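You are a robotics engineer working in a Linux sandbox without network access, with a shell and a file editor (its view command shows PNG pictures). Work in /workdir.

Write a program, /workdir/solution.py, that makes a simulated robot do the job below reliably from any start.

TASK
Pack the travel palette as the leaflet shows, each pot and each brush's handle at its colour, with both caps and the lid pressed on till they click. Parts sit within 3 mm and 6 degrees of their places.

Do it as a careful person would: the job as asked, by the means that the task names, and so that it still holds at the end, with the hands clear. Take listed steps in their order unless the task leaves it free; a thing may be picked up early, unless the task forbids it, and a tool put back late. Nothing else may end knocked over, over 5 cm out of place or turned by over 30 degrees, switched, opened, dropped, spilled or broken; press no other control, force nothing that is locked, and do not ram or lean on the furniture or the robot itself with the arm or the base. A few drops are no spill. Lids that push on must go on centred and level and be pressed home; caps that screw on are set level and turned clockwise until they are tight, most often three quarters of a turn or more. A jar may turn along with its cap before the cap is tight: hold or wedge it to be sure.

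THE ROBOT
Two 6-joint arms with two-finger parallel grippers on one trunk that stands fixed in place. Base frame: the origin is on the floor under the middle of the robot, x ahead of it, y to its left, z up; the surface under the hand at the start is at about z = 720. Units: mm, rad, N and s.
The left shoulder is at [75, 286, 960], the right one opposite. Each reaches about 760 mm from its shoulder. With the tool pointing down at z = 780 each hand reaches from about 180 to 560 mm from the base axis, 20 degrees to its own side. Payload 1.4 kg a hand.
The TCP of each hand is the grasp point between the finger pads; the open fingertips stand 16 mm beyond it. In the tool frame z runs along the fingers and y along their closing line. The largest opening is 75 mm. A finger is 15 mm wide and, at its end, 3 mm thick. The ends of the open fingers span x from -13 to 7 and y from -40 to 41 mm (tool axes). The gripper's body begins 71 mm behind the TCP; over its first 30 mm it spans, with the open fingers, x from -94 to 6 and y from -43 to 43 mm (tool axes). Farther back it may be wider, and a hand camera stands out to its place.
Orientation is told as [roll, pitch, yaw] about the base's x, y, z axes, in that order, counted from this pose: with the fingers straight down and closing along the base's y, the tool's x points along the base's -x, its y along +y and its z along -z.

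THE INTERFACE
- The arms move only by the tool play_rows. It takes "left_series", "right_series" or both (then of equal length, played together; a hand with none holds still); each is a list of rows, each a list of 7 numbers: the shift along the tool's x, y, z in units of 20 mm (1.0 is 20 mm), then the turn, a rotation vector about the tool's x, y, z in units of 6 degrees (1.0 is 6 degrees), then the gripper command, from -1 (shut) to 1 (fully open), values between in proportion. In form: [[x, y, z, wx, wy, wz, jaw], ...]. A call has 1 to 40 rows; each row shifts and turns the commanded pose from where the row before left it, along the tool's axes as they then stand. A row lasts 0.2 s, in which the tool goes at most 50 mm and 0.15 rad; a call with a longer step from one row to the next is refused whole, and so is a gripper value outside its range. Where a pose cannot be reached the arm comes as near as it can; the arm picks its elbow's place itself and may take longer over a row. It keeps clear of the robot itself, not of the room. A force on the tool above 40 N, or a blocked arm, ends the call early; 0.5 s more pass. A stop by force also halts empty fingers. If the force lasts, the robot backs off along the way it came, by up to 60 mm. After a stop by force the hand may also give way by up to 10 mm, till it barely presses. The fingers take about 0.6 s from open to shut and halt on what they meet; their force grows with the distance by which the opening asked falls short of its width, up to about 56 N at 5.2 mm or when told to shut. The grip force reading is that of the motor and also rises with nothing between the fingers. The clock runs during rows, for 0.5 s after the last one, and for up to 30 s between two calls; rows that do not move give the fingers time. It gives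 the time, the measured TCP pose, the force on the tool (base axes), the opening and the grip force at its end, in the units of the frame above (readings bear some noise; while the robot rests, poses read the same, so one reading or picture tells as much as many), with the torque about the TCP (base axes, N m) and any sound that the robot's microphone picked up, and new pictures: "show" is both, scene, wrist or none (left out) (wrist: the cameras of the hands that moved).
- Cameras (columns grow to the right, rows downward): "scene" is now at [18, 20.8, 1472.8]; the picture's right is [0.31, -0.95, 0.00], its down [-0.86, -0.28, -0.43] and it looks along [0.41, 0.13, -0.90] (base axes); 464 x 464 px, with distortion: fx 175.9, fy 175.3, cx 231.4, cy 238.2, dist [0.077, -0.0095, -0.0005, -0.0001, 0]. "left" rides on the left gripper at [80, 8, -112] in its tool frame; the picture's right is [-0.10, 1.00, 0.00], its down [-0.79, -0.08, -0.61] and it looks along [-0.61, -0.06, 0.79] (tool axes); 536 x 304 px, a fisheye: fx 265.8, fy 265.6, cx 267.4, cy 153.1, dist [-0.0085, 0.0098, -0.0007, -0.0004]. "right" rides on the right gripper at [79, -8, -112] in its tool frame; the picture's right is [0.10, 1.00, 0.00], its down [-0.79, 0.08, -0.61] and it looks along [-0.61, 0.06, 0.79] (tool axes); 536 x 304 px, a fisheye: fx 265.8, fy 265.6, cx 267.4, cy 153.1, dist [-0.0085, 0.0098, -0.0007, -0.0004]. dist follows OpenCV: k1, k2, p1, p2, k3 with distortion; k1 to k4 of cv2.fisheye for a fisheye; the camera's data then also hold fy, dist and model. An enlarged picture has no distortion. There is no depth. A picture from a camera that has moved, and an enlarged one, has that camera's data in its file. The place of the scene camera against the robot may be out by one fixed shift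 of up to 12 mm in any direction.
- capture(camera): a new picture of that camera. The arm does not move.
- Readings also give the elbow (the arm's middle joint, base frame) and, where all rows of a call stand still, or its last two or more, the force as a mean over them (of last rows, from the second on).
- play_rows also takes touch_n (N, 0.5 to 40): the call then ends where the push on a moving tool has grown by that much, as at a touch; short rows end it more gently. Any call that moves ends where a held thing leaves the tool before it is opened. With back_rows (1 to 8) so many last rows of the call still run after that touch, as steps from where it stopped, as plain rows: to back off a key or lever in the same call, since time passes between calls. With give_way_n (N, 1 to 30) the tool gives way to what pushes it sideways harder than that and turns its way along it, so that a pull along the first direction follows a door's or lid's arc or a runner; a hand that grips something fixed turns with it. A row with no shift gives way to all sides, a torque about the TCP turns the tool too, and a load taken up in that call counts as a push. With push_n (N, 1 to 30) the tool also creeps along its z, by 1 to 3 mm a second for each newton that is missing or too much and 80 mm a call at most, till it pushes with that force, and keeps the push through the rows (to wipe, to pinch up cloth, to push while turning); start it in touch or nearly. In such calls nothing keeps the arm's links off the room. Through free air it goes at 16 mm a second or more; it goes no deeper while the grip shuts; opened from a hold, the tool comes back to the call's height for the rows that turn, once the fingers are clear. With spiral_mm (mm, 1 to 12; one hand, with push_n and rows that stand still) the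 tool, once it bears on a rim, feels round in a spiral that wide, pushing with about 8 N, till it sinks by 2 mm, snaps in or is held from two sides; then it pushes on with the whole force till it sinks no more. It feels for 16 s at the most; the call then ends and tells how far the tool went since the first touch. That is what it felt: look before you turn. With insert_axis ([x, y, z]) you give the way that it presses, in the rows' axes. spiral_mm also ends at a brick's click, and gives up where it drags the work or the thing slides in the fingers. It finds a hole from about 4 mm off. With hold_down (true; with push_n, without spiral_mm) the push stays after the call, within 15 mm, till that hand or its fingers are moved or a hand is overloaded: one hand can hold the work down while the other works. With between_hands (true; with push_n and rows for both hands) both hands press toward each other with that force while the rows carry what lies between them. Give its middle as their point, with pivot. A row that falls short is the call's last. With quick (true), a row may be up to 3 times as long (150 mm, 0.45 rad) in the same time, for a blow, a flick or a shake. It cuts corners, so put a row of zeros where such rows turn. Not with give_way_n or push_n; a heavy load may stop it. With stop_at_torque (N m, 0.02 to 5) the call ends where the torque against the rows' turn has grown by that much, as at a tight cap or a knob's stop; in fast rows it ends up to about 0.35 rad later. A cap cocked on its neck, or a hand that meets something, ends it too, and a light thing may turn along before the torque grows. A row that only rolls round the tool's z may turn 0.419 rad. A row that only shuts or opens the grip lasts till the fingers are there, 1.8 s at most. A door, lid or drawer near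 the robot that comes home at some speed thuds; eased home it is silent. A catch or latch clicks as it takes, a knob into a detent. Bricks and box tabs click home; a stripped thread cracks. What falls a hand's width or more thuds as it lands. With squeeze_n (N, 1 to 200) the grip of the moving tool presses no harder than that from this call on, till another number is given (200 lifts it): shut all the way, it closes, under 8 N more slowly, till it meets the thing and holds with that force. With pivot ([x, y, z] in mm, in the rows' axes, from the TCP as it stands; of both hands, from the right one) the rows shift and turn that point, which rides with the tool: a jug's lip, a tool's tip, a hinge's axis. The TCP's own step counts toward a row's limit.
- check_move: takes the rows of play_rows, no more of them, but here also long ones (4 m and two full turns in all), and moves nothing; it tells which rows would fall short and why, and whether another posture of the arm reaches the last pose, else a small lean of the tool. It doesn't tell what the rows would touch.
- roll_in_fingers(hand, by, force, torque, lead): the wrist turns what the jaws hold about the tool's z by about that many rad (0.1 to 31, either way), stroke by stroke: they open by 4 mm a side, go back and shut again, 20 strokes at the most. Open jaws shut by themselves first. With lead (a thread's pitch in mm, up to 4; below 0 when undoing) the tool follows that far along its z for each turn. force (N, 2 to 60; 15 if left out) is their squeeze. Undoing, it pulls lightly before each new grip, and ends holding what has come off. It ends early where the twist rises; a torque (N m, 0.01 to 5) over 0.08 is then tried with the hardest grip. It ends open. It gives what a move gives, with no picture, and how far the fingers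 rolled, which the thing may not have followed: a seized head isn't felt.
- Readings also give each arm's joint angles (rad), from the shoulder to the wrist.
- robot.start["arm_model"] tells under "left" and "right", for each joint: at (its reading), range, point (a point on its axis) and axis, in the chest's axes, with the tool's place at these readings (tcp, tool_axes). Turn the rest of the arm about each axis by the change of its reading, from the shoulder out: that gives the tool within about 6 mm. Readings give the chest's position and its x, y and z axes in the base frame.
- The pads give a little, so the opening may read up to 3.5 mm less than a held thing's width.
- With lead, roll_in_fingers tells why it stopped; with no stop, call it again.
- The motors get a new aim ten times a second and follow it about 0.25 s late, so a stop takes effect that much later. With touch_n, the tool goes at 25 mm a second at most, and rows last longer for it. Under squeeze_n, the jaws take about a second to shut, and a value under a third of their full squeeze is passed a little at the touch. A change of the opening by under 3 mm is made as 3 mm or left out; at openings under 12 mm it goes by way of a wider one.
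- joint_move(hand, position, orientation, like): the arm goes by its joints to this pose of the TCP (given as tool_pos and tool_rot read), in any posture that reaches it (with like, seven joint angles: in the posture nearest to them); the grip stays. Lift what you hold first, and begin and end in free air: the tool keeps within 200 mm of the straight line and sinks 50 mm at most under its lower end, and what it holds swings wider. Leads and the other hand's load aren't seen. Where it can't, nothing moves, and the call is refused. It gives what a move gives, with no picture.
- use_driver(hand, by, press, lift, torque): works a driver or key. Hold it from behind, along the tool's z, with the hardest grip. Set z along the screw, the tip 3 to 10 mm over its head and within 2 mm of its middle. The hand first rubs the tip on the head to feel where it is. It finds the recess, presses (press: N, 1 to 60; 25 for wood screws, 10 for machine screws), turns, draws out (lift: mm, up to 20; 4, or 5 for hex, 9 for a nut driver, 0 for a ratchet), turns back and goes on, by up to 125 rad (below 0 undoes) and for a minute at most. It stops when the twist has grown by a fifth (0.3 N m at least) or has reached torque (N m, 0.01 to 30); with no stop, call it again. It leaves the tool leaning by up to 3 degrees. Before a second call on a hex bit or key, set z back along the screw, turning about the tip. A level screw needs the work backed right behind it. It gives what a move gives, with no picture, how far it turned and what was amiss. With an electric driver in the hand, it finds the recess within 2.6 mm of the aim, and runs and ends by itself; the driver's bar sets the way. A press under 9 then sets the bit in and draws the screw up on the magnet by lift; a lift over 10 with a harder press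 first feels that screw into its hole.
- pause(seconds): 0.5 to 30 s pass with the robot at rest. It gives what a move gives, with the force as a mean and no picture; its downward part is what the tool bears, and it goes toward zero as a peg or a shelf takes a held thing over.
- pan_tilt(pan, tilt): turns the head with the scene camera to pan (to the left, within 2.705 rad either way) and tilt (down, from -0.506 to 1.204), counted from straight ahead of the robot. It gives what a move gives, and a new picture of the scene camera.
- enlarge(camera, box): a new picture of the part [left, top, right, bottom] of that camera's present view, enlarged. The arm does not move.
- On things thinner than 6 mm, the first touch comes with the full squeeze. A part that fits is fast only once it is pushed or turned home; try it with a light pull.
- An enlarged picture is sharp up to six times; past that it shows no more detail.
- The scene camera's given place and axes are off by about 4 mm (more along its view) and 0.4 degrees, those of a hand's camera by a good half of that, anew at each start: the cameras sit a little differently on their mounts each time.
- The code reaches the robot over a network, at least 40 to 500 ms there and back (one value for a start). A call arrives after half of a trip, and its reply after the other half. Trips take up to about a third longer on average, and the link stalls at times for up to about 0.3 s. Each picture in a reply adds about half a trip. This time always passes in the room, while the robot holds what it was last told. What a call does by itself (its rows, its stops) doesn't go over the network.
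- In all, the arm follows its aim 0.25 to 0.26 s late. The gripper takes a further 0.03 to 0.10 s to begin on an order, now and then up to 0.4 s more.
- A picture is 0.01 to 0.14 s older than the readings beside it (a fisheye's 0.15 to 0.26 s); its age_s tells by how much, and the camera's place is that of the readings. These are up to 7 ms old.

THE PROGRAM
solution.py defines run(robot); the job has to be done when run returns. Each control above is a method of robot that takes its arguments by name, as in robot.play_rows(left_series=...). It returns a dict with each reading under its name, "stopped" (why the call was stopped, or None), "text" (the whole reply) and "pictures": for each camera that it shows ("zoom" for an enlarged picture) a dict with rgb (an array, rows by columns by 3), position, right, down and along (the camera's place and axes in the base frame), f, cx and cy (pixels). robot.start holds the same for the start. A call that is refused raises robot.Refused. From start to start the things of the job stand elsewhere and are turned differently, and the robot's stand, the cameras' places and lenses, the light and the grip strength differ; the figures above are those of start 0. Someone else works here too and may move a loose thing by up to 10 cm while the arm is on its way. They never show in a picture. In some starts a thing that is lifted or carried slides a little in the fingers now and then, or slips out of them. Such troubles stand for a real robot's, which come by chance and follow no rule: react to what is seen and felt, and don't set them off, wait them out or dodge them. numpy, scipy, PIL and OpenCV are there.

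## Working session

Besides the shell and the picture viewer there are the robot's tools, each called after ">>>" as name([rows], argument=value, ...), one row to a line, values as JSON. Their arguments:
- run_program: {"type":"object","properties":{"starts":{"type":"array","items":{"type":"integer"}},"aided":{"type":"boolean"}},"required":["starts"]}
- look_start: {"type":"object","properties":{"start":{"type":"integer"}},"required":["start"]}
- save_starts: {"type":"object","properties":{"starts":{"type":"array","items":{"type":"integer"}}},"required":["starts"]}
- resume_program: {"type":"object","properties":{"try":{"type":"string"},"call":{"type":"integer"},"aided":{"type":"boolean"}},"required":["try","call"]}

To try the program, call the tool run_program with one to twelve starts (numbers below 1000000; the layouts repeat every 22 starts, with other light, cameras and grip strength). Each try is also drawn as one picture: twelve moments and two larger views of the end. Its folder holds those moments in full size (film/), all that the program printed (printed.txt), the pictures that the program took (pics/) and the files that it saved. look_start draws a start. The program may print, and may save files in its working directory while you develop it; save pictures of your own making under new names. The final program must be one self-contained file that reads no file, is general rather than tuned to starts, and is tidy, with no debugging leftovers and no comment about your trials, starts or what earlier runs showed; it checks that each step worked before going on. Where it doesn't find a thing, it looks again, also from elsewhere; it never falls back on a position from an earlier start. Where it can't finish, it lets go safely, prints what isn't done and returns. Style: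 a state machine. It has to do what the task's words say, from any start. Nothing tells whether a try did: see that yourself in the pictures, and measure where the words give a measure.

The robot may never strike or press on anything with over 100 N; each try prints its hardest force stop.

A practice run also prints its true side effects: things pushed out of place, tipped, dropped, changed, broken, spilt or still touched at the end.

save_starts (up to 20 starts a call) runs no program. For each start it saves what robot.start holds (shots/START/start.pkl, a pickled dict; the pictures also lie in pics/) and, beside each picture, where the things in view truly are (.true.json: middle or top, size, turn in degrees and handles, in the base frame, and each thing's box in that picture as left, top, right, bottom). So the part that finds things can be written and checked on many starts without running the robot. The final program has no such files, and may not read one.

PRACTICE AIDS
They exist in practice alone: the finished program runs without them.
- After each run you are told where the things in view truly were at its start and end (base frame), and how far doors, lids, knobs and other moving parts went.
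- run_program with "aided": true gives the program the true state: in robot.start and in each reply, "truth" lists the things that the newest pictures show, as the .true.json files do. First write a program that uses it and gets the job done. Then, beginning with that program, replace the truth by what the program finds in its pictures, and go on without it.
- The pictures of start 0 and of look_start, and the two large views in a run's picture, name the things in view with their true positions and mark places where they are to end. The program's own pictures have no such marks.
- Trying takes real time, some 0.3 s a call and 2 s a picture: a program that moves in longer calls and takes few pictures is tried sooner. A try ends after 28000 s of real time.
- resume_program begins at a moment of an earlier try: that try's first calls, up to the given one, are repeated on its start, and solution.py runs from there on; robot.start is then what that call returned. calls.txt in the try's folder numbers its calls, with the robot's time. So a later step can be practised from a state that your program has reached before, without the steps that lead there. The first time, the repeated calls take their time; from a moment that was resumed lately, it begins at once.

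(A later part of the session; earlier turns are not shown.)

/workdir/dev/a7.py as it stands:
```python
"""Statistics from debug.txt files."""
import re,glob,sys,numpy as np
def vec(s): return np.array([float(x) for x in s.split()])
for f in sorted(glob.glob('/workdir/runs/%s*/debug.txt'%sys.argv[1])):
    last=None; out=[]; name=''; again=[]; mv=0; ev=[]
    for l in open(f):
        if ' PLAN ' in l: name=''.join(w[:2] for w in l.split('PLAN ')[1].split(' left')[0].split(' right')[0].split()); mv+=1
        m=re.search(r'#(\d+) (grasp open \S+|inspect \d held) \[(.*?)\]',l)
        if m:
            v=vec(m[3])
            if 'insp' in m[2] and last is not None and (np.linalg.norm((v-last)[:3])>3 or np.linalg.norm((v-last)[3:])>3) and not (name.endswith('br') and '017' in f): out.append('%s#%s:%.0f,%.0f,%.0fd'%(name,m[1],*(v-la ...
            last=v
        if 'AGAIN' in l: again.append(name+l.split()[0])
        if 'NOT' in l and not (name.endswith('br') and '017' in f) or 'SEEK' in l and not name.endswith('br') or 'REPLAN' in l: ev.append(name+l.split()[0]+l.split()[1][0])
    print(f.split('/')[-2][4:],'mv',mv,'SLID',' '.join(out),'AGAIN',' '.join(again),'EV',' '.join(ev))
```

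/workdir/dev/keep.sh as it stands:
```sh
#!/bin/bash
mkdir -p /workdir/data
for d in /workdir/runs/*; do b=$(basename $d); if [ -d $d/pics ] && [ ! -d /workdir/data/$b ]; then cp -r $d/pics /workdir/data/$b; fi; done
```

>>> run_program(starts=[220,223,224,225,226,228,229,230,231,232,235,239], aided=true)

```text
start 220: the program ran to its end; ended at 1065 s after 794 calls; force stops 0; side effects: none; picture: runs/020_start220/film.png
truly, at the start (base frame, mm): cobalt blue pot middle [410.0, -177.0, 745.0], turned -118.0 degrees; lamp black pot middle [595.0, -232.0, 747.0], turned -90.0 degrees; sap green pot middle [465.0, -232.0, 747.0], turned -90.0 degrees; cadmium red pot middle [530.0, -165.0, 747.0], turned -90.0 degrees; titanium white pot middle [400.0, -232.0, 745.0], turned -90.0 degrees; burnt sienna pot middle [465.0, -165.0, 747.0], turned -90.0 degrees; raw sienna pot middle [673.0, -202.0, 738.0], turned -172.0 degrees; lemon yellow pot middle [540.0, -239.0, 747.0], turned -73.0 degrees; short flat brush middle [458.0, -66.0, 749.0], turned -90.0 degrees; fan blender brush middle [457.0, -19.0, 749.0], turned -90.0 degrees; sable brush middle [458.0, -111.0, 749.0], turned -90.0 degrees; blue pot cap middle [292.0, -166.0, 732.0], turned 1.0 degrees; white pot cap middle [307.0, -237.0, 735.0], turned 139.0 degrees; travel palette lid middle [465.0, 495.0, 753.0], turned 0.0 degrees; palette tray middle [465.0, 180.0, 742.0], turned -90.0 degrees; palette board middle [465.0, 180.0, 735.0], turned -90.0 degrees
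truly, at the end (base frame, mm): cobalt blue pot middle [539.0, 302.0, 749.0], turned -71.0 degrees; lamp black pot middle [540.0, 248.0, 751.0], turned -30.0 degrees; sap green pot middle [541.0, 194.0, 751.0], turned -5.0 degrees; cadmium red pot middle [539.0, 141.0, 751.0], turned 8.0 degrees; titanium white pot middle [389.0, 303.0, 749.0], turned 57.0 degrees; burnt sienna pot middle [391.0, 249.0, 751.0], turned 43.0 degrees; raw sienna pot middle [390.0, 196.0, 751.0], turned -137.0 degrees; lemon yellow pot middle [389.0, 140.0, 751.0], turned -25.0 degrees; short flat brush middle [466.0, 95.0, 748.0], turned -90.0 degrees; fan blender brush middle [466.0, 68.0, 748.0], turned -90.0 degrees; sable brush middle [465.0, 43.0, 748.0], turned -90.0 degrees; blue pot cap middle [539.0, 302.0, 764.0], turned 1.0 degrees; white pot cap middle [389.0, 303.0, 764.0], turned -125.0 degrees; travel palette lid middle [465.0, 180.0, 771.0], turned -90.0 degrees
END calls 794 time 1064 cpu 119 packed 14

start 223: the program ran to its end; ended at 1313 s after 742 calls; force stops 0; side effects: none; picture: runs/020_start223/film.png
truly, at the start (base frame, mm): cobalt blue pot middle [400.0, -215.0, 745.0], turned -90.0 degrees; lamp black pot middle [595.0, -282.0, 747.0], turned -90.0 degrees; sap green pot middle [465.0, -282.0, 747.0], turned -90.0 degrees; cadmium red pot middle [530.0, -215.0, 747.0], turned -90.0 degrees; titanium white pot middle [388.0, -299.0, 745.0], turned 87.0 degrees; burnt sienna pot middle [465.0, -215.0, 747.0], turned -90.0 degrees; raw sienna pot middle [596.0, -194.0, 747.0], turned -86.0 degrees; lemon yellow pot middle [530.0, -282.0, 747.0], turned -90.0 degrees; short flat brush middle [458.0, -116.0, 749.0],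 turned -90.0 degrees; fan blender brush middle [457.0, -69.0, 749.0], turned -90.0 degrees; sable brush middle [458.0, -161.0, 749.0], turned -90.0 degrees; blue pot cap middle [293.0, -216.0, 732.0], turned 19.0 degrees; white pot cap middle [335.0, -282.0, 735.0], turned -90.0 degrees; travel palette lid middle [465.0, 445.0, 753.0], turned 0.0 degrees; palette tray middle [465.0, 130.0, 742.0], turned -90.0 degrees; palette board middle [465.0, 130.0, 735.0], turned -90.0 degrees
truly, at the end (base frame, mm): cobalt blue pot middle [540.0, 253.0, 749.0], turned 8.0 degrees; lamp black pot middle [539.0, 198.0, 751.0], turned -44.0 degrees; sap green pot middle [539.0, 144.0, 751.0], turned -17.0 degrees; cadmium red pot middle [540.0, 91.0, 751.0], turned -45.0 degrees; titanium white pot middle [389.0, 252.0, 749.0], turned 100.0 degrees; burnt sienna pot middle [390.0, 198.0, 751.0], turned -53.0 degrees; raw sienna pot middle [390.0, 144.0, 751.0], turned -52.0 degrees; lemon yellow pot middle [391.0, 91.0, 751.0], turned -42.0 degrees; short flat brush middle [466.0, 45.0, 748.0], turned -89.0 degrees; fan blender brush middle [467.0, 18.0, 748.0], turned -90.0 degrees; sable brush middle [466.0, -7.0, 748.0], turned -90.0 degrees; blue pot cap middle [540.0, 253.0, 764.0], turned -5.0 degrees; white pot cap middle [389.0, 252.0, 764.0], turned -43.0 degrees; travel palette lid middle [466.0, 130.0, 771.0], turned -90.0 degrees
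Trouble in carry: the part slipped out of the left hand
END calls 742 time 1312 cpu 114 packed 14

start 224: the program ran to its end; ended at 1311 s after 825 calls; force stops 0; side effects: none; picture: runs/020_start224/film.png
truly, at the start (base frame, mm): cobalt blue pot middle [450.0, -115.0, 745.0], turned -90.0 degrees; lamp black pot middle [645.0, -182.0, 747.0], turned -90.0 degrees; sap green pot middle [515.0, -182.0, 747.0], turned -90.0 degrees; cadmium red pot middle [580.0, -115.0, 747.0], turned -90.0 degrees; titanium white pot middle [467.0, -196.0, 745.0], turned 86.0 degrees; burnt sienna pot middle [515.0, -115.0, 747.0], turned -90.0 degrees; raw sienna pot middle [714.0, -85.0, 738.0], turned -163.0 degrees; lemon yellow pot middle [580.0, -182.0, 747.0], turned -90.0 degrees; short flat brush middle [508.0, -16.0, 749.0], turned -90.0 degrees; fan blender brush middle [507.0, 31.0, 749.0], turned -90.0 degrees; sable brush middle [508.0, -61.0, 749.0], turned -90.0 degrees; blue pot cap middle [366.0, -99.0, 735.0], turned 30.0 degrees; white pot cap middle [355.0, -205.0, 732.0], turned -13.0 degrees; travel palette lid middle [515.0, 545.0, 753.0], turned 0.0 degrees; palette tray middle [515.0, 230.0, 742.0], turned -90.0 degrees; palette board middle [515.0, 230.0, 735.0], turned -90.0 degrees
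truly, at the end (base frame, mm): cobalt blue pot middle [589.0, 353.0, 749.0], turned -104.0 degrees; lamp black pot middle [590.0, 298.0, 751.0], turned -17.0 degrees; sap green pot middle [589.0, 244.0, 751.0], turned -42.0 degrees; cadmium red pot middle [590.0, 192.0, 751.0], turned -6.0 degrees; titanium white pot middle [438.0, 351.0, 749.0], turned -153.0 degrees; burnt sienna pot middle [440.0, 298.0, 751.0], turned -65.0 degrees; raw sienna pot middle [439.0, 244.0, 751.0], turned -90.0 degrees; lemon yellow pot middle [438.0, 190.0, 751.0], turned 31.0 degrees; short flat brush middle [515.0, 143.0, 748.0], turned -90.0 degrees; fan blender brush middle [515.0, 119.0, 748.0], turned -90.0 degrees; sable brush middle [515.0, 92.0, 748.0], turned -90.0 degrees; blue pot cap middle [589.0, 353.0, 764.0], turned 91.0 degrees; white pot cap middle [438.0, 351.0, 764.0], turned 61.0 degrees; travel palette lid middle [514.0, 230.0, 771.0], turned -90.0 degrees
Trouble in carry: the part slipped out of the left hand
Trouble in verify: the raw sienna pot isn't where it was put
END calls 825 time 1311 cpu 150 packed 14

start 225: the program ran to its end; ended at 1802 s after 1225 calls; force stops 1, the hardest at 40 N; side effects: none; picture: runs/020_start225/film.png
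truly, at the start (base frame, mm): cobalt blue pot middle [347.0, -278.0, 745.0], turned 93.0 degrees; lamp black pot middle [626.0, -354.0, 737.0], turned 84.0 degrees; sap green pot middle [415.0, -332.0, 747.0], turned -90.0 degrees; cadmium red pot middle [480.0, -265.0, 747.0], turned -90.0 degrees; titanium white pot middle [350.0, -332.0, 745.0], turned -90.0 degrees; burnt sienna pot middle [415.0, -265.0, 747.0], turned -90.0 degrees; raw sienna pot middle [617.0, -264.0, 738.0], turned -120.0 degrees; lemon yellow pot middle [480.0, -332.0, 747.0], turned -90.0 degrees; short flat brush middle [408.0, -166.0, 749.0], turned -90.0 degrees; fan blender brush middle [407.0, -119.0, 749.0], turned -90.0 degrees; sable brush middle [408.0, -211.0, 749.0], turned -90.0 degrees; blue pot cap middle [266.0, -242.0, 735.0], turned 147.0 degrees; white pot cap middle [285.0, -332.0, 735.0], turned -90.0 degrees; travel palette lid middle [415.0, 395.0, 753.0], turned 0.0 degrees; palette tray middle [415.0, 80.0, 742.0], turned -90.0 degrees; palette board middle [415.0, 80.0, 735.0], turned -90.0 degrees
truly, at the end (base frame, mm): cobalt blue pot middle [491.0, 203.0, 749.0], turned 92.0 degrees; lamp black pot middle [490.0, 150.0, 751.0], turned -144.0 degrees; sap green pot middle [489.0, 94.0, 751.0], turned -54.0 degrees; cadmium red pot middle [488.0, 40.0, 751.0], turned -54.0 degrees; titanium white pot middle [341.0, 202.0, 749.0], turned -34.0 degrees; burnt sienna pot middle [339.0, 148.0, 751.0], turned -66.0 degrees; raw sienna pot middle [339.0, 95.0, 751.0], turned -120.0 degrees; lemon yellow pot middle [339.0, 40.0, 751.0], turned -41.0 degrees; short flat brush middle [408.0, -166.0, 749.0], turned -90.0 degrees; fan blender brush middle [408.0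, -109.0, 749.0], turned -78.0 degrees; sable brush middle [408.0, -211.0, 749.0], turned -90.0 degrees; blue pot cap middle [266.0, -242.0, 735.0], turned 147.0 degrees; white pot cap middle [302.0, -118.0, 735.0], turned 156.0 degrees; travel palette lid middle [415.0, 395.0, 753.0], turned 0.0 degrees
Trouble in lift_again: the white pot cap doesn't go into its place
Trouble in lift_again: the white pot cap doesn't go into its place
Trouble in lift_again: the white pot cap doesn't go into its place
Trouble in verify: the white pot cap isn't where it was put
Not done: white pot cap, blue pot cap, short flat brush, fan blender brush, sable brush, lid
END calls 1225 time 1801 cpu 178 packed 8

start 226: the program ran to its end; ended at 1206 s after 689 calls; force stops 0; side effects: none; picture: runs/020_start226/film.png
truly, at the start (base frame, mm): cobalt blue pot middle [400.0, -115.0, 745.0], turned -90.0 degrees; lamp black pot middle [619.0, -190.0, 747.0], turned 147.0 degrees; sap green pot middle [465.0, -182.0, 747.0], turned -90.0 degrees; cadmium red pot middle [545.0, -128.0, 747.0], turned 2.0 degrees; titanium white pot middle [400.0, -182.0, 745.0], turned -90.0 degrees; burnt sienna pot middle [465.0, -115.0, 747.0], turned -90.0 degrees; raw sienna pot middle [671.0, -125.0, 737.0], turned 80.0 degrees; lemon yellow pot middle [530.0, -182.0, 747.0], turned -90.0 degrees; short flat brush middle [458.0, -16.0, 749.0], turned -90.0 degrees; fan blender brush middle [457.0, 31.0, 749.0], turned -90.0 degrees; sable brush middle [458.0, -61.0, 749.0], turned -90.0 degrees; blue pot cap middle [335.0, -115.0, 735.0], turned -90.0 degrees; white pot cap middle [335.0, -182.0, 735.0], turned -90.0 degrees; travel palette lid middle [465.0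, 545.0, 753.0], turned 0.0 degrees; folded blue t-shirt middle [484.0, -414.0, 749.0], turned -89.0 degrees; folded blue t-shirt middle [501.0, -409.0, 729.0], turned -91.0 degrees
truly, at the end (base frame, mm): cobalt blue pot middle [541.0, 352.0, 749.0], turned -78.0 degrees; lamp black pot middle [541.0, 299.0, 751.0], turned -166.0 degrees; sap green pot middle [539.0, 244.0, 751.0], turned -30.0 degrees; cadmium red pot middle [539.0, 190.0, 751.0], turned 73.0 degrees; titanium white pot middle [389.0, 354.0, 749.0], turned 7.0 degrees; burnt sienna pot middle [391.0, 298.0, 751.0], turned -42.0 degrees; raw sienna pot middle [390.0, 244.0, 751.0], turned 72.0 degrees; lemon yellow pot middle [390.0, 190.0, 751.0], turned 18.0 degrees; short flat brush middle [466.0, 144.0, 748.0], turned -90.0 degrees; fan blender brush middle [464.0, 118.0, 748.0], turned -90.0 degrees; sable brush middle [466.0, 93.0, 748.0], turned -90.0 degrees; blue pot cap middle [541.0, 352.0, 764.0], turned -23.0 degrees; white pot cap middle [389.0, 354.0, 764.0], turned -138.0 degrees; travel palette lid middle [465.0, 230.0, 771.0], turned -90.0 degrees
END calls 689 time 1205 cpu 133 packed 14

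start 228: the program ran to its end; ended at 1485 s after 1218 calls; force stops 0; side effects: none; picture: runs/020_start228/film.png
truly, at the start (base frame, mm): cobalt blue pot middle [400.0, -65.0, 745.0], turned -90.0 degrees; lamp black pot middle [595.0, -132.0, 747.0], turned -90.0 degrees; sap green pot middle [465.0, -132.0, 747.0], turned -90.0 degrees; cadmium red pot middle [530.0, -65.0, 747.0], turned -90.0 degrees; titanium white pot middle [400.0, -132.0, 745.0], turned -90.0 degrees; burnt sienna pot middle [465.0, -65.0, 747.0], turned -90.0 degrees; raw sienna pot middle [622.0, -40.0, 747.0], turned -165.0 degrees; lemon yellow pot middle [530.0, -132.0, 747.0], turned -90.0 degrees; short flat brush middle [458.0, 34.0, 749.0], turned -90.0 degrees; fan blender brush middle [457.0, 81.0, 749.0], turned -90.0 degrees; sable brush middle [458.0, -11.0, 749.0], turned -90.0 degrees; blue pot cap middle [315.0, -67.0, 735.0], turned 119.0 degrees; white pot cap middle [349.0, -143.0, 735.0], turned -9.0 degrees; travel palette lid middle [465.0, 595.0, 753.0], turned 0.0 degrees; palette tray middle [465.0, 280.0, 742.0], turned -90.0 degrees; palette board middle [465.0, 280.0, 735.0], turned -90.0 degrees
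truly, at the end (base frame, mm): cobalt blue pot middle [540.0, 401.0, 749.0], turned -79.0 degrees; lamp black pot middle [539.0, 348.0, 751.0], turned -31.0 degrees; sap green pot middle [540.0, 294.0, 751.0], turned -43.0 degrees; cadmium red pot middle [541.0, 241.0, 751.0], turned -19.0 degrees; titanium white pot middle [390.0, 403.0, 749.0], turned -76.0 degrees; burnt sienna pot middle [389.0, 349.0, 751.0], turned -42.0 degrees; raw sienna pot middle [390.0, 295.0, 751.0], turned -69.0 degrees; lemon yellow pot middle [390.0, 240.0, 751.0], turned 6.0 degrees; short flat brush middle [465.0, 195.0, 748.0], turned -90.0 degrees; fan blender brush middle [464.0, 168.0, 748.0], turned -90.0 degrees; sable brush middle [466.0, 142.0, 748.0], turned -90.0 degrees; blue pot cap middle [540.0, 401.0, 764.0], turned -172.0 degrees; white pot cap middle [390.0, 403.0, 764.0], turned -31.0 degrees; travel palette lid middle [465.0, 280.0, 771.0], turned -90.0 degrees
Trouble in lift_again: the blue pot cap doesn't go into its place
Trouble in lift_again: the blue pot cap doesn't go into its place
Trouble in lift_again: the blue pot cap doesn't go into its place
END calls 1218 time 1485 cpu 123 packed 14

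start 229: the program ran to its end; ended at 1128 s after 730 calls; force stops 0; side effects: none; picture: runs/020_start229/film.png
truly, at the start (base frame, mm): cobalt blue pot middle [350.0, -215.0, 745.0], turned -90.0 degrees; lamp black pot middle [565.0, -285.0, 747.0], turned -36.0 degrees; sap green pot middle [414.0, -295.0, 747.0], turned -52.0 degrees; cadmium red pot middle [540.0, -205.0, 747.0], turned -80.0 degrees; titanium white pot middle [350.0, -282.0, 745.0], turned -90.0 degrees; burnt sienna pot middle [464.0, -214.0, 747.0], turned -135.0 degrees; raw sienna pot middle [611.0, -214.0, 738.0], turned 77.0 degrees; lemon yellow pot middle [505.0, -289.0, 747.0], turned -74.0 degrees; short flat brush middle [408.0, -116.0, 749.0], turned -90.0 degrees; fan blender brush middle [407.0, -69.0, 749.0], turned -90.0 degrees; sable brush middle [408.0, -161.0, 749.0], turned -90.0 degrees; blue pot cap middle [285.0, -215.0, 735.0], turned -90.0 degrees; white pot cap middle [285.0, -282.0, 735.0], turned -90.0 degrees; travel palette lid middle [415.0, 445.0, 753.0], turned 0.0 degrees; palette tray middle [415.0, 130.0, 742.0], turned -90.0 degrees; palette board middle [415.0, 130.0, 735.0], turned -90.0 degrees
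truly, at the end (base frame, mm): cobalt blue pot middle [491.0, 252.0, 749.0], turned -66.0 degrees; lamp black pot middle [490.0, 198.0, 751.0], turned -84.0 degrees; sap green pot middle [491.0, 144.0, 751.0], turned -64.0 degrees; cadmium red pot middle [491.0, 90.0, 751.0], turned -56.0 degrees; titanium white pot middle [342.0, 252.0, 749.0], turned -79.0 degrees; burnt sienna pot middle [341.0, 199.0, 751.0], turned -87.0 degrees; raw sienna pot middle [339.0, 144.0, 751.0], turned 100.0 degrees; lemon yellow pot middle [340.0, 90.0, 751.0], turned -27.0 degrees; short flat brush middle [415.0, 45.0, 748.0], turned -90.0 degrees; fan blender brush middle [416.0, 18.0, 748.0], turned -90.0 degrees; sable brush middle [415.0, -8.0, 748.0], turned -90.0 degrees; blue pot cap middle [491.0, 252.0, 764.0], turned -43.0 degrees; white pot cap middle [342.0, 252.0, 764.0], turned -102.0 degrees; travel palette lid middle [415.0, 130.0, 771.0], turned -90.0 degrees
END calls 730 time 1127 cpu 115 packed 14

start 230: the program ran to its end; ended at 1393 s after 842 calls; force stops 0; side effects: none; picture: runs/020_start230/film.png
truly, at the start (base frame, mm): cobalt blue pot middle [424.0, -259.0, 745.0], turned 54.0 degrees; lamp black pot middle [645.0, -332.0, 747.0], turned -90.0 degrees; sap green pot middle [515.0, -332.0, 747.0], turned -90.0 degrees; cadmium red pot middle [579.0, -251.0, 747.0], turned 79.0 degrees; titanium white pot middle [462.0, -342.0, 745.0], turned -122.0 degrees; burnt sienna pot middle [515.0, -265.0, 747.0], turned -90.0 degrees; raw sienna pot middle [720.0, -243.0, 738.0], turned -87.0 degrees; lemon yellow pot middle [580.0, -332.0, 747.0], turned -90.0 degrees; short flat brush middle [508.0, -166.0, 749.0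], turned -90.0 degrees; fan blender brush middle [507.0, -119.0, 749.0], turned -90.0 degrees; sable brush middle [508.0, -211.0, 749.0], turned -90.0 degrees; blue pot cap middle [358.0, -275.0, 735.0], turned -31.0 degrees; white pot cap middle [385.0, -332.0, 735.0], turned -90.0 degrees; travel palette lid middle [515.0, 395.0, 753.0], turned 0.0 degrees; palette tray middle [515.0, 80.0, 742.0], turned -90.0 degrees; palette board middle [515.0, 80.0, 735.0], turned -90.0 degrees
truly, at the end (base frame, mm): cobalt blue pot middle [591.0, 201.0, 749.0], turned 56.0 degrees; lamp black pot middle [591.0, 147.0, 751.0], turned -55.0 degrees; sap green pot middle [592.0, 94.0, 751.0], turned -78.0 degrees; cadmium red pot middle [591.0, 41.0, 751.0], turned 55.0 degrees; titanium white pot middle [440.0, 201.0, 749.0], turned -122.0 degrees; burnt sienna pot middle [441.0, 147.0, 751.0], turned -54.0 degrees; raw sienna pot middle [441.0, 95.0, 751.0], turned -63.0 degrees; lemon yellow pot middle [441.0, 40.0, 751.0], turned -42.0 degrees; short flat brush middle [518.0, -6.0, 748.0], turned -90.0 degrees; fan blender brush middle [518.0, -31.0, 748.0], turned -90.0 degrees; sable brush middle [518.0, -57.0, 748.0], turned -90.0 degrees; blue pot cap middle [591.0, 201.0, 764.0], turned -44.0 degrees; white pot cap middle [440.0, 201.0, 764.0], turned -90.0 degrees; travel palette lid middle [516.0, 79.0, 771.0], turned 90.0 degrees
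END calls 842 time 1393 cpu 125 packed 14

start 231: the program ran to its end; ended at 1339 s after 702 calls; force stops 0; side effects: none; picture: runs/020_start231/film.png
truly, at the start (base frame, mm): cobalt blue pot middle [300.0, -115.0, 745.0], turned -90.0 degrees; lamp black pot middle [495.0, -182.0, 747.0], turned -90.0 degrees; sap green pot middle [348.0, -207.0, 747.0], turned 0.0 degrees; cadmium red pot middle [430.0, -115.0, 747.0], turned -90.0 degrees; titanium white pot middle [300.0, -182.0, 745.0], turned -90.0 degrees; burnt sienna pot middle [365.0, -115.0, 747.0], turned -90.0 degrees; raw sienna pot middle [518.0, -85.0, 747.0], turned 166.0 degrees; lemon yellow pot middle [401.0, -182.0, 747.0], turned -165.0 degrees; short flat brush middle [358.0, -16.0, 749.0], turned -90.0 degrees; fan blender brush middle [357.0, 31.0, 749.0], turned -90.0 degrees; sable brush middle [358.0, -61.0, 749.0], turned -90.0 degrees; blue pot cap middle [194.0, -121.0, 733.0], turned -93.0 degrees; white pot cap middle [235.0, -182.0, 735.0], turned -90.0 degrees; travel palette lid middle [365.0, 545.0, 753.0], turned 0.0 degrees; palette tray middle [365.0, 230.0, 742.0], turned -90.0 degrees; palette board middle [365.0, 230.0, 735.0], turned -90.0 degrees
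truly, at the end (base frame, mm): cobalt blue pot middle [437.0, 357.0, 749.0], turned -65.0 degrees; lamp black pot middle [438.0, 302.0, 751.0], turned 5.0 degrees; sap green pot middle [438.0, 249.0, 751.0], turned 56.0 degrees; cadmium red pot middle [438.0, 195.0, 751.0], turned -6.0 degrees; titanium white pot middle [288.0, 355.0, 749.0], turned 40.0 degrees; burnt sienna pot middle [288.0, 303.0, 751.0], turned -102.0 degrees; raw sienna pot middle [287.0, 248.0, 751.0], turned -157.0 degrees; lemon yellow pot middle [289.0, 194.0, 751.0], turned -129.0 degrees; short flat brush middle [363.0, 148.0, 748.0], turned -90.0 degrees; fan blender brush middle [362.0, 123.0, 748.0], turned -90.0 degrees; sable brush middle [362.0, 97.0, 748.0], turned -90.0 degrees; blue pot cap middle [437.0, 357.0, 764.0], turned -66.0 degrees; white pot cap middle [288.0, 355.0, 764.0], turned -99.0 degrees; travel palette lid middle [363.0, 234.0, 771.0], turned -90.0 degrees; folded blue t-shirt middle [384.0, -414.0, 749.0], turned -89.0 degrees
Trouble in approach: the cadmium red pot isn't where it was
Trouble in approach: the sap green pot isn't where it was
Trouble in approach: the sap green pot isn't where it was
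Trouble in approach: the sap green pot isn't where it was
Trouble in grasp: the fingers met something by the lamp black pot
END calls 702 time 1338 cpu 212 packed 14

start 232: the program ran to its end; ended at 793 s after 567 calls; force stops 0; side effects: none; picture: runs/020_start232/film.png
truly, at the start (base frame, mm): cobalt blue pot middle [350.0, -65.0, 745.0], turned -90.0 degrees; lamp black pot middle [557.0, -134.0, 747.0], turned 164.0 degrees; sap green pot middle [415.0, -132.0, 747.0], turned -90.0 degrees; cadmium red pot middle [521.0, -55.0, 747.0], turned 109.0 degrees; titanium white pot middle [350.0, -132.0, 745.0], turned -90.0 degrees; burnt sienna pot middle [461.0, -74.0, 747.0], turned 60.0 degrees; raw sienna pot middle [605.0, -52.0, 738.0], turned -170.0 degrees; lemon yellow pot middle [497.0, -143.0, 747.0], turned 39.0 degrees; short flat brush middle [407.0, 34.0, 749.0], turned -90.0 degrees; fan blender brush middle [407.0, 81.0, 749.0], turned -90.0 degrees; sable brush middle [408.0, -11.0, 749.0], turned -90.0 degrees; blue pot cap middle [268.0, -76.0, 735.0], turned -40.0 degrees; white pot cap middle [285.0, -132.0, 735.0], turned -90.0 degrees; travel palette lid middle [415.0, 595.0, 753.0], turned 0.0 degrees; folded blue t-shirt middle [434.0, -364.0, 749.0], turned -89.0 degrees; palette tray middle [415.0, 280.0, 742.0], turned -90.0 degrees
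truly, at the end (base frame, mm): cobalt blue pot middle [491.0, 403.0, 749.0], turned -30.0 degrees; lamp black pot middle [490.0, 349.0, 751.0], turned -88.0 degrees; sap green pot middle [490.0, 295.0, 751.0], turned -42.0 degrees; cadmium red pot middle [491.0, 241.0, 751.0], turned -178.0 degrees; titanium white pot middle [340.0, 403.0, 749.0], turned 29.0 degrees; burnt sienna pot middle [340.0, 349.0, 751.0], turned 120.0 degrees; raw sienna pot middle [340.0, 296.0, 751.0], turned -13.0 degrees; lemon yellow pot middle [341.0, 241.0, 751.0], turned 158.0 degrees; short flat brush middle [414.0, 194.0, 748.0], turned -90.0 degrees; fan blender brush middle [416.0, 169.0, 748.0], turned -90.0 degrees; sable brush middle [419.0, 142.0, 748.0], turned -90.0 degrees; blue pot cap middle [491.0, 403.0, 764.0], turned 32.0 degrees; white pot cap middle [340.0, 403.0, 764.0], turned -6.0 degrees; travel palette lid middle [415.0, 595.0, 753.0], turned 0.0 degrees
Not done: sable brush, lid
END calls 567 time 793 cpu 93 packed 12

start 235: the program ran to its end; ended at 1019 s after 573 calls; force stops 0; side effects: none; picture: runs/020_start235/film.png
truly, at the start (base frame, mm): cobalt blue pot middle [350.0, -65.0, 745.0], turned -90.0 degrees; lamp black pot middle [570.0, -144.0, 747.0], turned 18.0 degrees; sap green pot middle [415.0, -132.0, 747.0], turned -90.0 degrees; cadmium red pot middle [480.0, -65.0, 747.0], turned -90.0 degrees; titanium white pot middle [350.0, -132.0, 745.0], turned -90.0 degrees; burnt sienna pot middle [415.0, -65.0, 747.0], turned -90.0 degrees; raw sienna pot middle [566.0, -75.0, 747.0], turned 75.0 degrees; lemon yellow pot middle [480.0, -132.0, 747.0], turned -90.0 degrees; short flat brush middle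 [408.0, 34.0, 749.0], turned -90.0 degrees; fan blender brush middle [407.0, 81.0, 749.0], turned -90.0 degrees; sable brush middle [408.0, -11.0, 749.0], turned -90.0 degrees; blue pot cap middle [261.0, -67.0, 735.0], turned -42.0 degrees; white pot cap middle [285.0, -132.0, 735.0], turned -90.0 degrees; travel palette lid middle [415.0, 595.0, 753.0], turned 0.0 degrees; palette tray middle [415.0, 280.0, 742.0], turned -90.0 degrees; palette board middle [415.0, 280.0, 735.0], turned -90.0 degrees
truly, at the end (base frame, mm): cobalt blue pot middle [491.0, 402.0, 749.0], turned -30.0 degrees; lamp black pot middle [491.0, 348.0, 751.0], turned 6.0 degrees; sap green pot middle [490.0, 294.0, 751.0], turned -41.0 degrees; cadmium red pot middle [491.0, 240.0, 751.0], turned -17.0 degrees; titanium white pot middle [341.0, 403.0, 749.0], turned 29.0 degrees; burnt sienna pot middle [340.0, 349.0, 751.0], turned -42.0 degrees; raw sienna pot middle [340.0, 294.0, 751.0], turned 148.0 degrees; lemon yellow pot middle [341.0, 240.0, 751.0], turned 41.0 degrees; short flat brush middle [416.0, 195.0, 748.0], turned -91.0 degrees; fan blender brush middle [415.0, 169.0, 748.0], turned -90.0 degrees; sable brush middle [415.0, 142.0, 748.0], turned -91.0 degrees; blue pot cap middle [491.0, 402.0, 764.0], turned 53.0 degrees; white pot cap middle [341.0, 403.0, 764.0], turned -8.0 degrees; travel palette lid middle [415.0, 280.0, 771.0], turned -90.0 degrees
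Trouble in approach: the raw sienna pot isn't where it was
END calls 573 time 1018 cpu 102 packed 14

start 239: the program ran to its end; ended at 1229 s after 671 calls; force stops 0; side effects: none; picture: runs/020_start239/film.png
truly, at the start (base frame, mm): cobalt blue pot middle [400.0, -115.0, 745.0], turned -90.0 degrees; lamp black pot middle [671.0, -191.0, 737.0], turned -93.0 degrees; sap green pot middle [465.0, -182.0, 747.0], turned -90.0 degrees; cadmium red pot middle [536.0, -125.0, 747.0], turned 8.0 degrees; titanium white pot middle [392.0, -183.0, 745.0], turned -164.0 degrees; burnt sienna pot middle [465.0, -115.0, 747.0], turned -90.0 degrees; raw sienna pot middle [661.0, -116.0, 738.0], turned -153.0 degrees; lemon yellow pot middle [530.0, -182.0, 747.0], turned -90.0 degrees; short flat brush middle [458.0, -16.0, 749.0], turned -90.0 degrees; fan blender brush middle [457.0, 31.0, 749.0], turned -90.0 degrees; sable brush middle [458.0, -61.0, 749.0], turned -90.0 degrees; blue pot cap middle [294.0, -110.0, 733.0], turned 90.0 degrees; white pot cap middle [335.0, -182.0, 735.0], turned -90.0 degrees; travel palette lid middle [465.0, 545.0, 753.0], turned 0.0 degrees; palette tray middle [465.0, 230.0, 742.0], turned -90.0 degrees; palette board middle [465.0, 230.0, 735.0], turned -90.0 degrees
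truly, at the end (base frame, mm): cobalt blue pot middle [541.0, 352.0, 749.0], turned -77.0 degrees; lamp black pot middle [540.0, 298.0, 751.0], turned 15.0 degrees; sap green pot middle [539.0, 244.0, 751.0], turned -30.0 degrees; cadmium red pot middle [541.0, 190.0, 751.0], turned 92.0 degrees; titanium white pot middle [391.0, 352.0, 749.0], turned -165.0 degrees; burnt sienna pot middle [391.0, 298.0, 751.0], turned -42.0 degrees; raw sienna pot middle [390.0, 244.0, 751.0], turned -48.0 degrees; lemon yellow pot middle [390.0, 192.0, 751.0], turned 18.0 degrees; short flat brush middle [465.0, 145.0, 748.0], turned -90.0 degrees; fan blender brush middle [465.0, 119.0, 748.0], turned -90.0 degrees; sable brush middle [466.0, 93.0, 748.0], turned -90.0 degrees; blue pot cap middle [541.0, 352.0, 764.0], turned 162.0 degrees; white pot cap middle [391.0, 352.0, 764.0], turned 102.0 degrees; travel palette lid middle [465.0, 230.0, 771.0], turned -90.0 degrees
END calls 671 time 1228 cpu 116 packed 14
```

```bash
cd /workdir/dev && ./keep.sh; python a7.py 020
```

```text
start220 mv 25 SLID  AGAIN rasipo#320 rasipo#341 rasipo#354 rasipo#365 EV shflbr#648V
start223 mv 26 SLID  AGAIN  EV fablbr#620V
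start224 mv 28 SLID rasipo#400:5,11,0d rasipo#402:-3,6,0d busipo#466:-2,-3,0d AGAIN  EV sabr#753V
start225 mv 26 SLID lablpo#102:-0,6,0d whpoca#439:2,-5,0d whpoca#529:1,-2,-23d AGAIN carepo#44 whpoca#583 whpoca#612 whpoca#639 whpoca#667 whpoca#693 whpoca#765 whpoca#782 whpoca#793 whpoca#810 whpoca#822 whpoca#876 whpoca#889 whpoca#905 whpoca#918 whpoca#938 whpoca#999 whpoca#1012 whpoca#1024 whpoca#1045 whpoca#1058 whpoca#1118 whpoca#1131 whpoca#1150 whpoca#1163 whpoca#1176 EV lablpo#199V whpoca#546S
start226 mv 24 SLID rasipo#304:1,-1,-5d blpoca#498:3,1,0d blpoca#513:-1,2,-5d AGAIN blpoca#510 EV fablbr#590V
start228 mv 23 SLID  AGAIN blpoca#443 blpoca#472 blpoca#501 blpoca#530 blpoca#559 blpoca#645 blpoca#675 blpoca#704 blpoca#734 blpoca#764 blpoca#855 blpoca#884 blpoca#913 blpoca#943 blpoca#972 blpoca#1044 blpoca#1064 EV 
start229 mv 24 SLID  AGAIN carepo#41 EV lablpo#188V shflbr#510V fablbr#573V sabr#652V
start230 mv 29 SLID shflbr#575:5,-2,0d shflbr#577:-6,2,0d AGAIN whpoca#484 EV shflbr#599V shflbr#636V fablbr#677V fablbr#719V sabr#785V
start231 mv 26 SLID blpoca#461:-2,4,0d AGAIN rasipo#329 EV carepo#43S carepo#54S sagrpo#112S sagrpo#129S busipo#382V whpoca#450S shflbr#555V
start232 mv 19 SLID  AGAIN busipo#314 EV fablbr#496V sabr#554V
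start235 mv 20 SLID  AGAIN carepo#45 EV 
start239 mv 24 SLID lablpo#203:2,-3,0d li#644:-0,6,0d AGAIN  EV 
```

```bash
cd /workdir; ls; ls dev dev/src; wc -l dev/src/*
```

```text
__pycache__
data
dev
pics
runs
shots
solution.py
start0
tab.py
dev:
P.pkl
P2.pkl
a1.py
a2.py
a3.py
a4.py
a5.py
a6.py
a7.py
a8.py
anch.pkl
anch_016_start13.pkl
anch_016_start20.pkl
base.py
build.sh
bundle.py
cal010.pkl
cam.py
e1.py
e10.py
e11.py
e12.py
e13.py
e14.py
e15.py
e16.py
e17.py
e18.py
e19.py
e2.py
e20.py
e21.py
e22.py
e23.py
e24.py
e25.py
e26.py
e27.py
e28.py
e29.py
e3.py
e30.py
e31.py
e32.py
e33.py
e34.py
e35.py
e36.py
e37.py
e4.py
e5.py
e6.py
e7.py
e8.py
e9.py
ed.py
keep.sh
kfit.py
kfit2.py
lib.py
mksnap.py
mont.py
o1.txt
o2.txt
p1.py
p2.py
p3.py
p4.py
poses.pkl
poses.py
rp.py
sn.py
src
src_v1
src_v2a
src_v2b
sv.py
t1.py
t10.py
t11.py
t12.py
t13.py
t14.py
t15.py
t16.py
t2.py
t3.py
t4.py
t5.py
t6.py
t7.py
t8.py
t9.py
x1.py
x2.py
x3.py
x4.py
z_debug.py

dev/src:
a_geometry.py
b_view.py
c_tray.py
d_parts.py
e_ground.py
f_arm.py
g_plan.py
h_task.py
  115 dev/src/a_geometry.py
  196 dev/src/b_view.py
  153 dev/src/c_tray.py
  271 dev/src/d_parts.py
  112 dev/src/e_ground.py
  367 dev/src/f_arm.py
  191 dev/src/g_plan.py
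  526 dev/src/h_task.py
 1931 total
```

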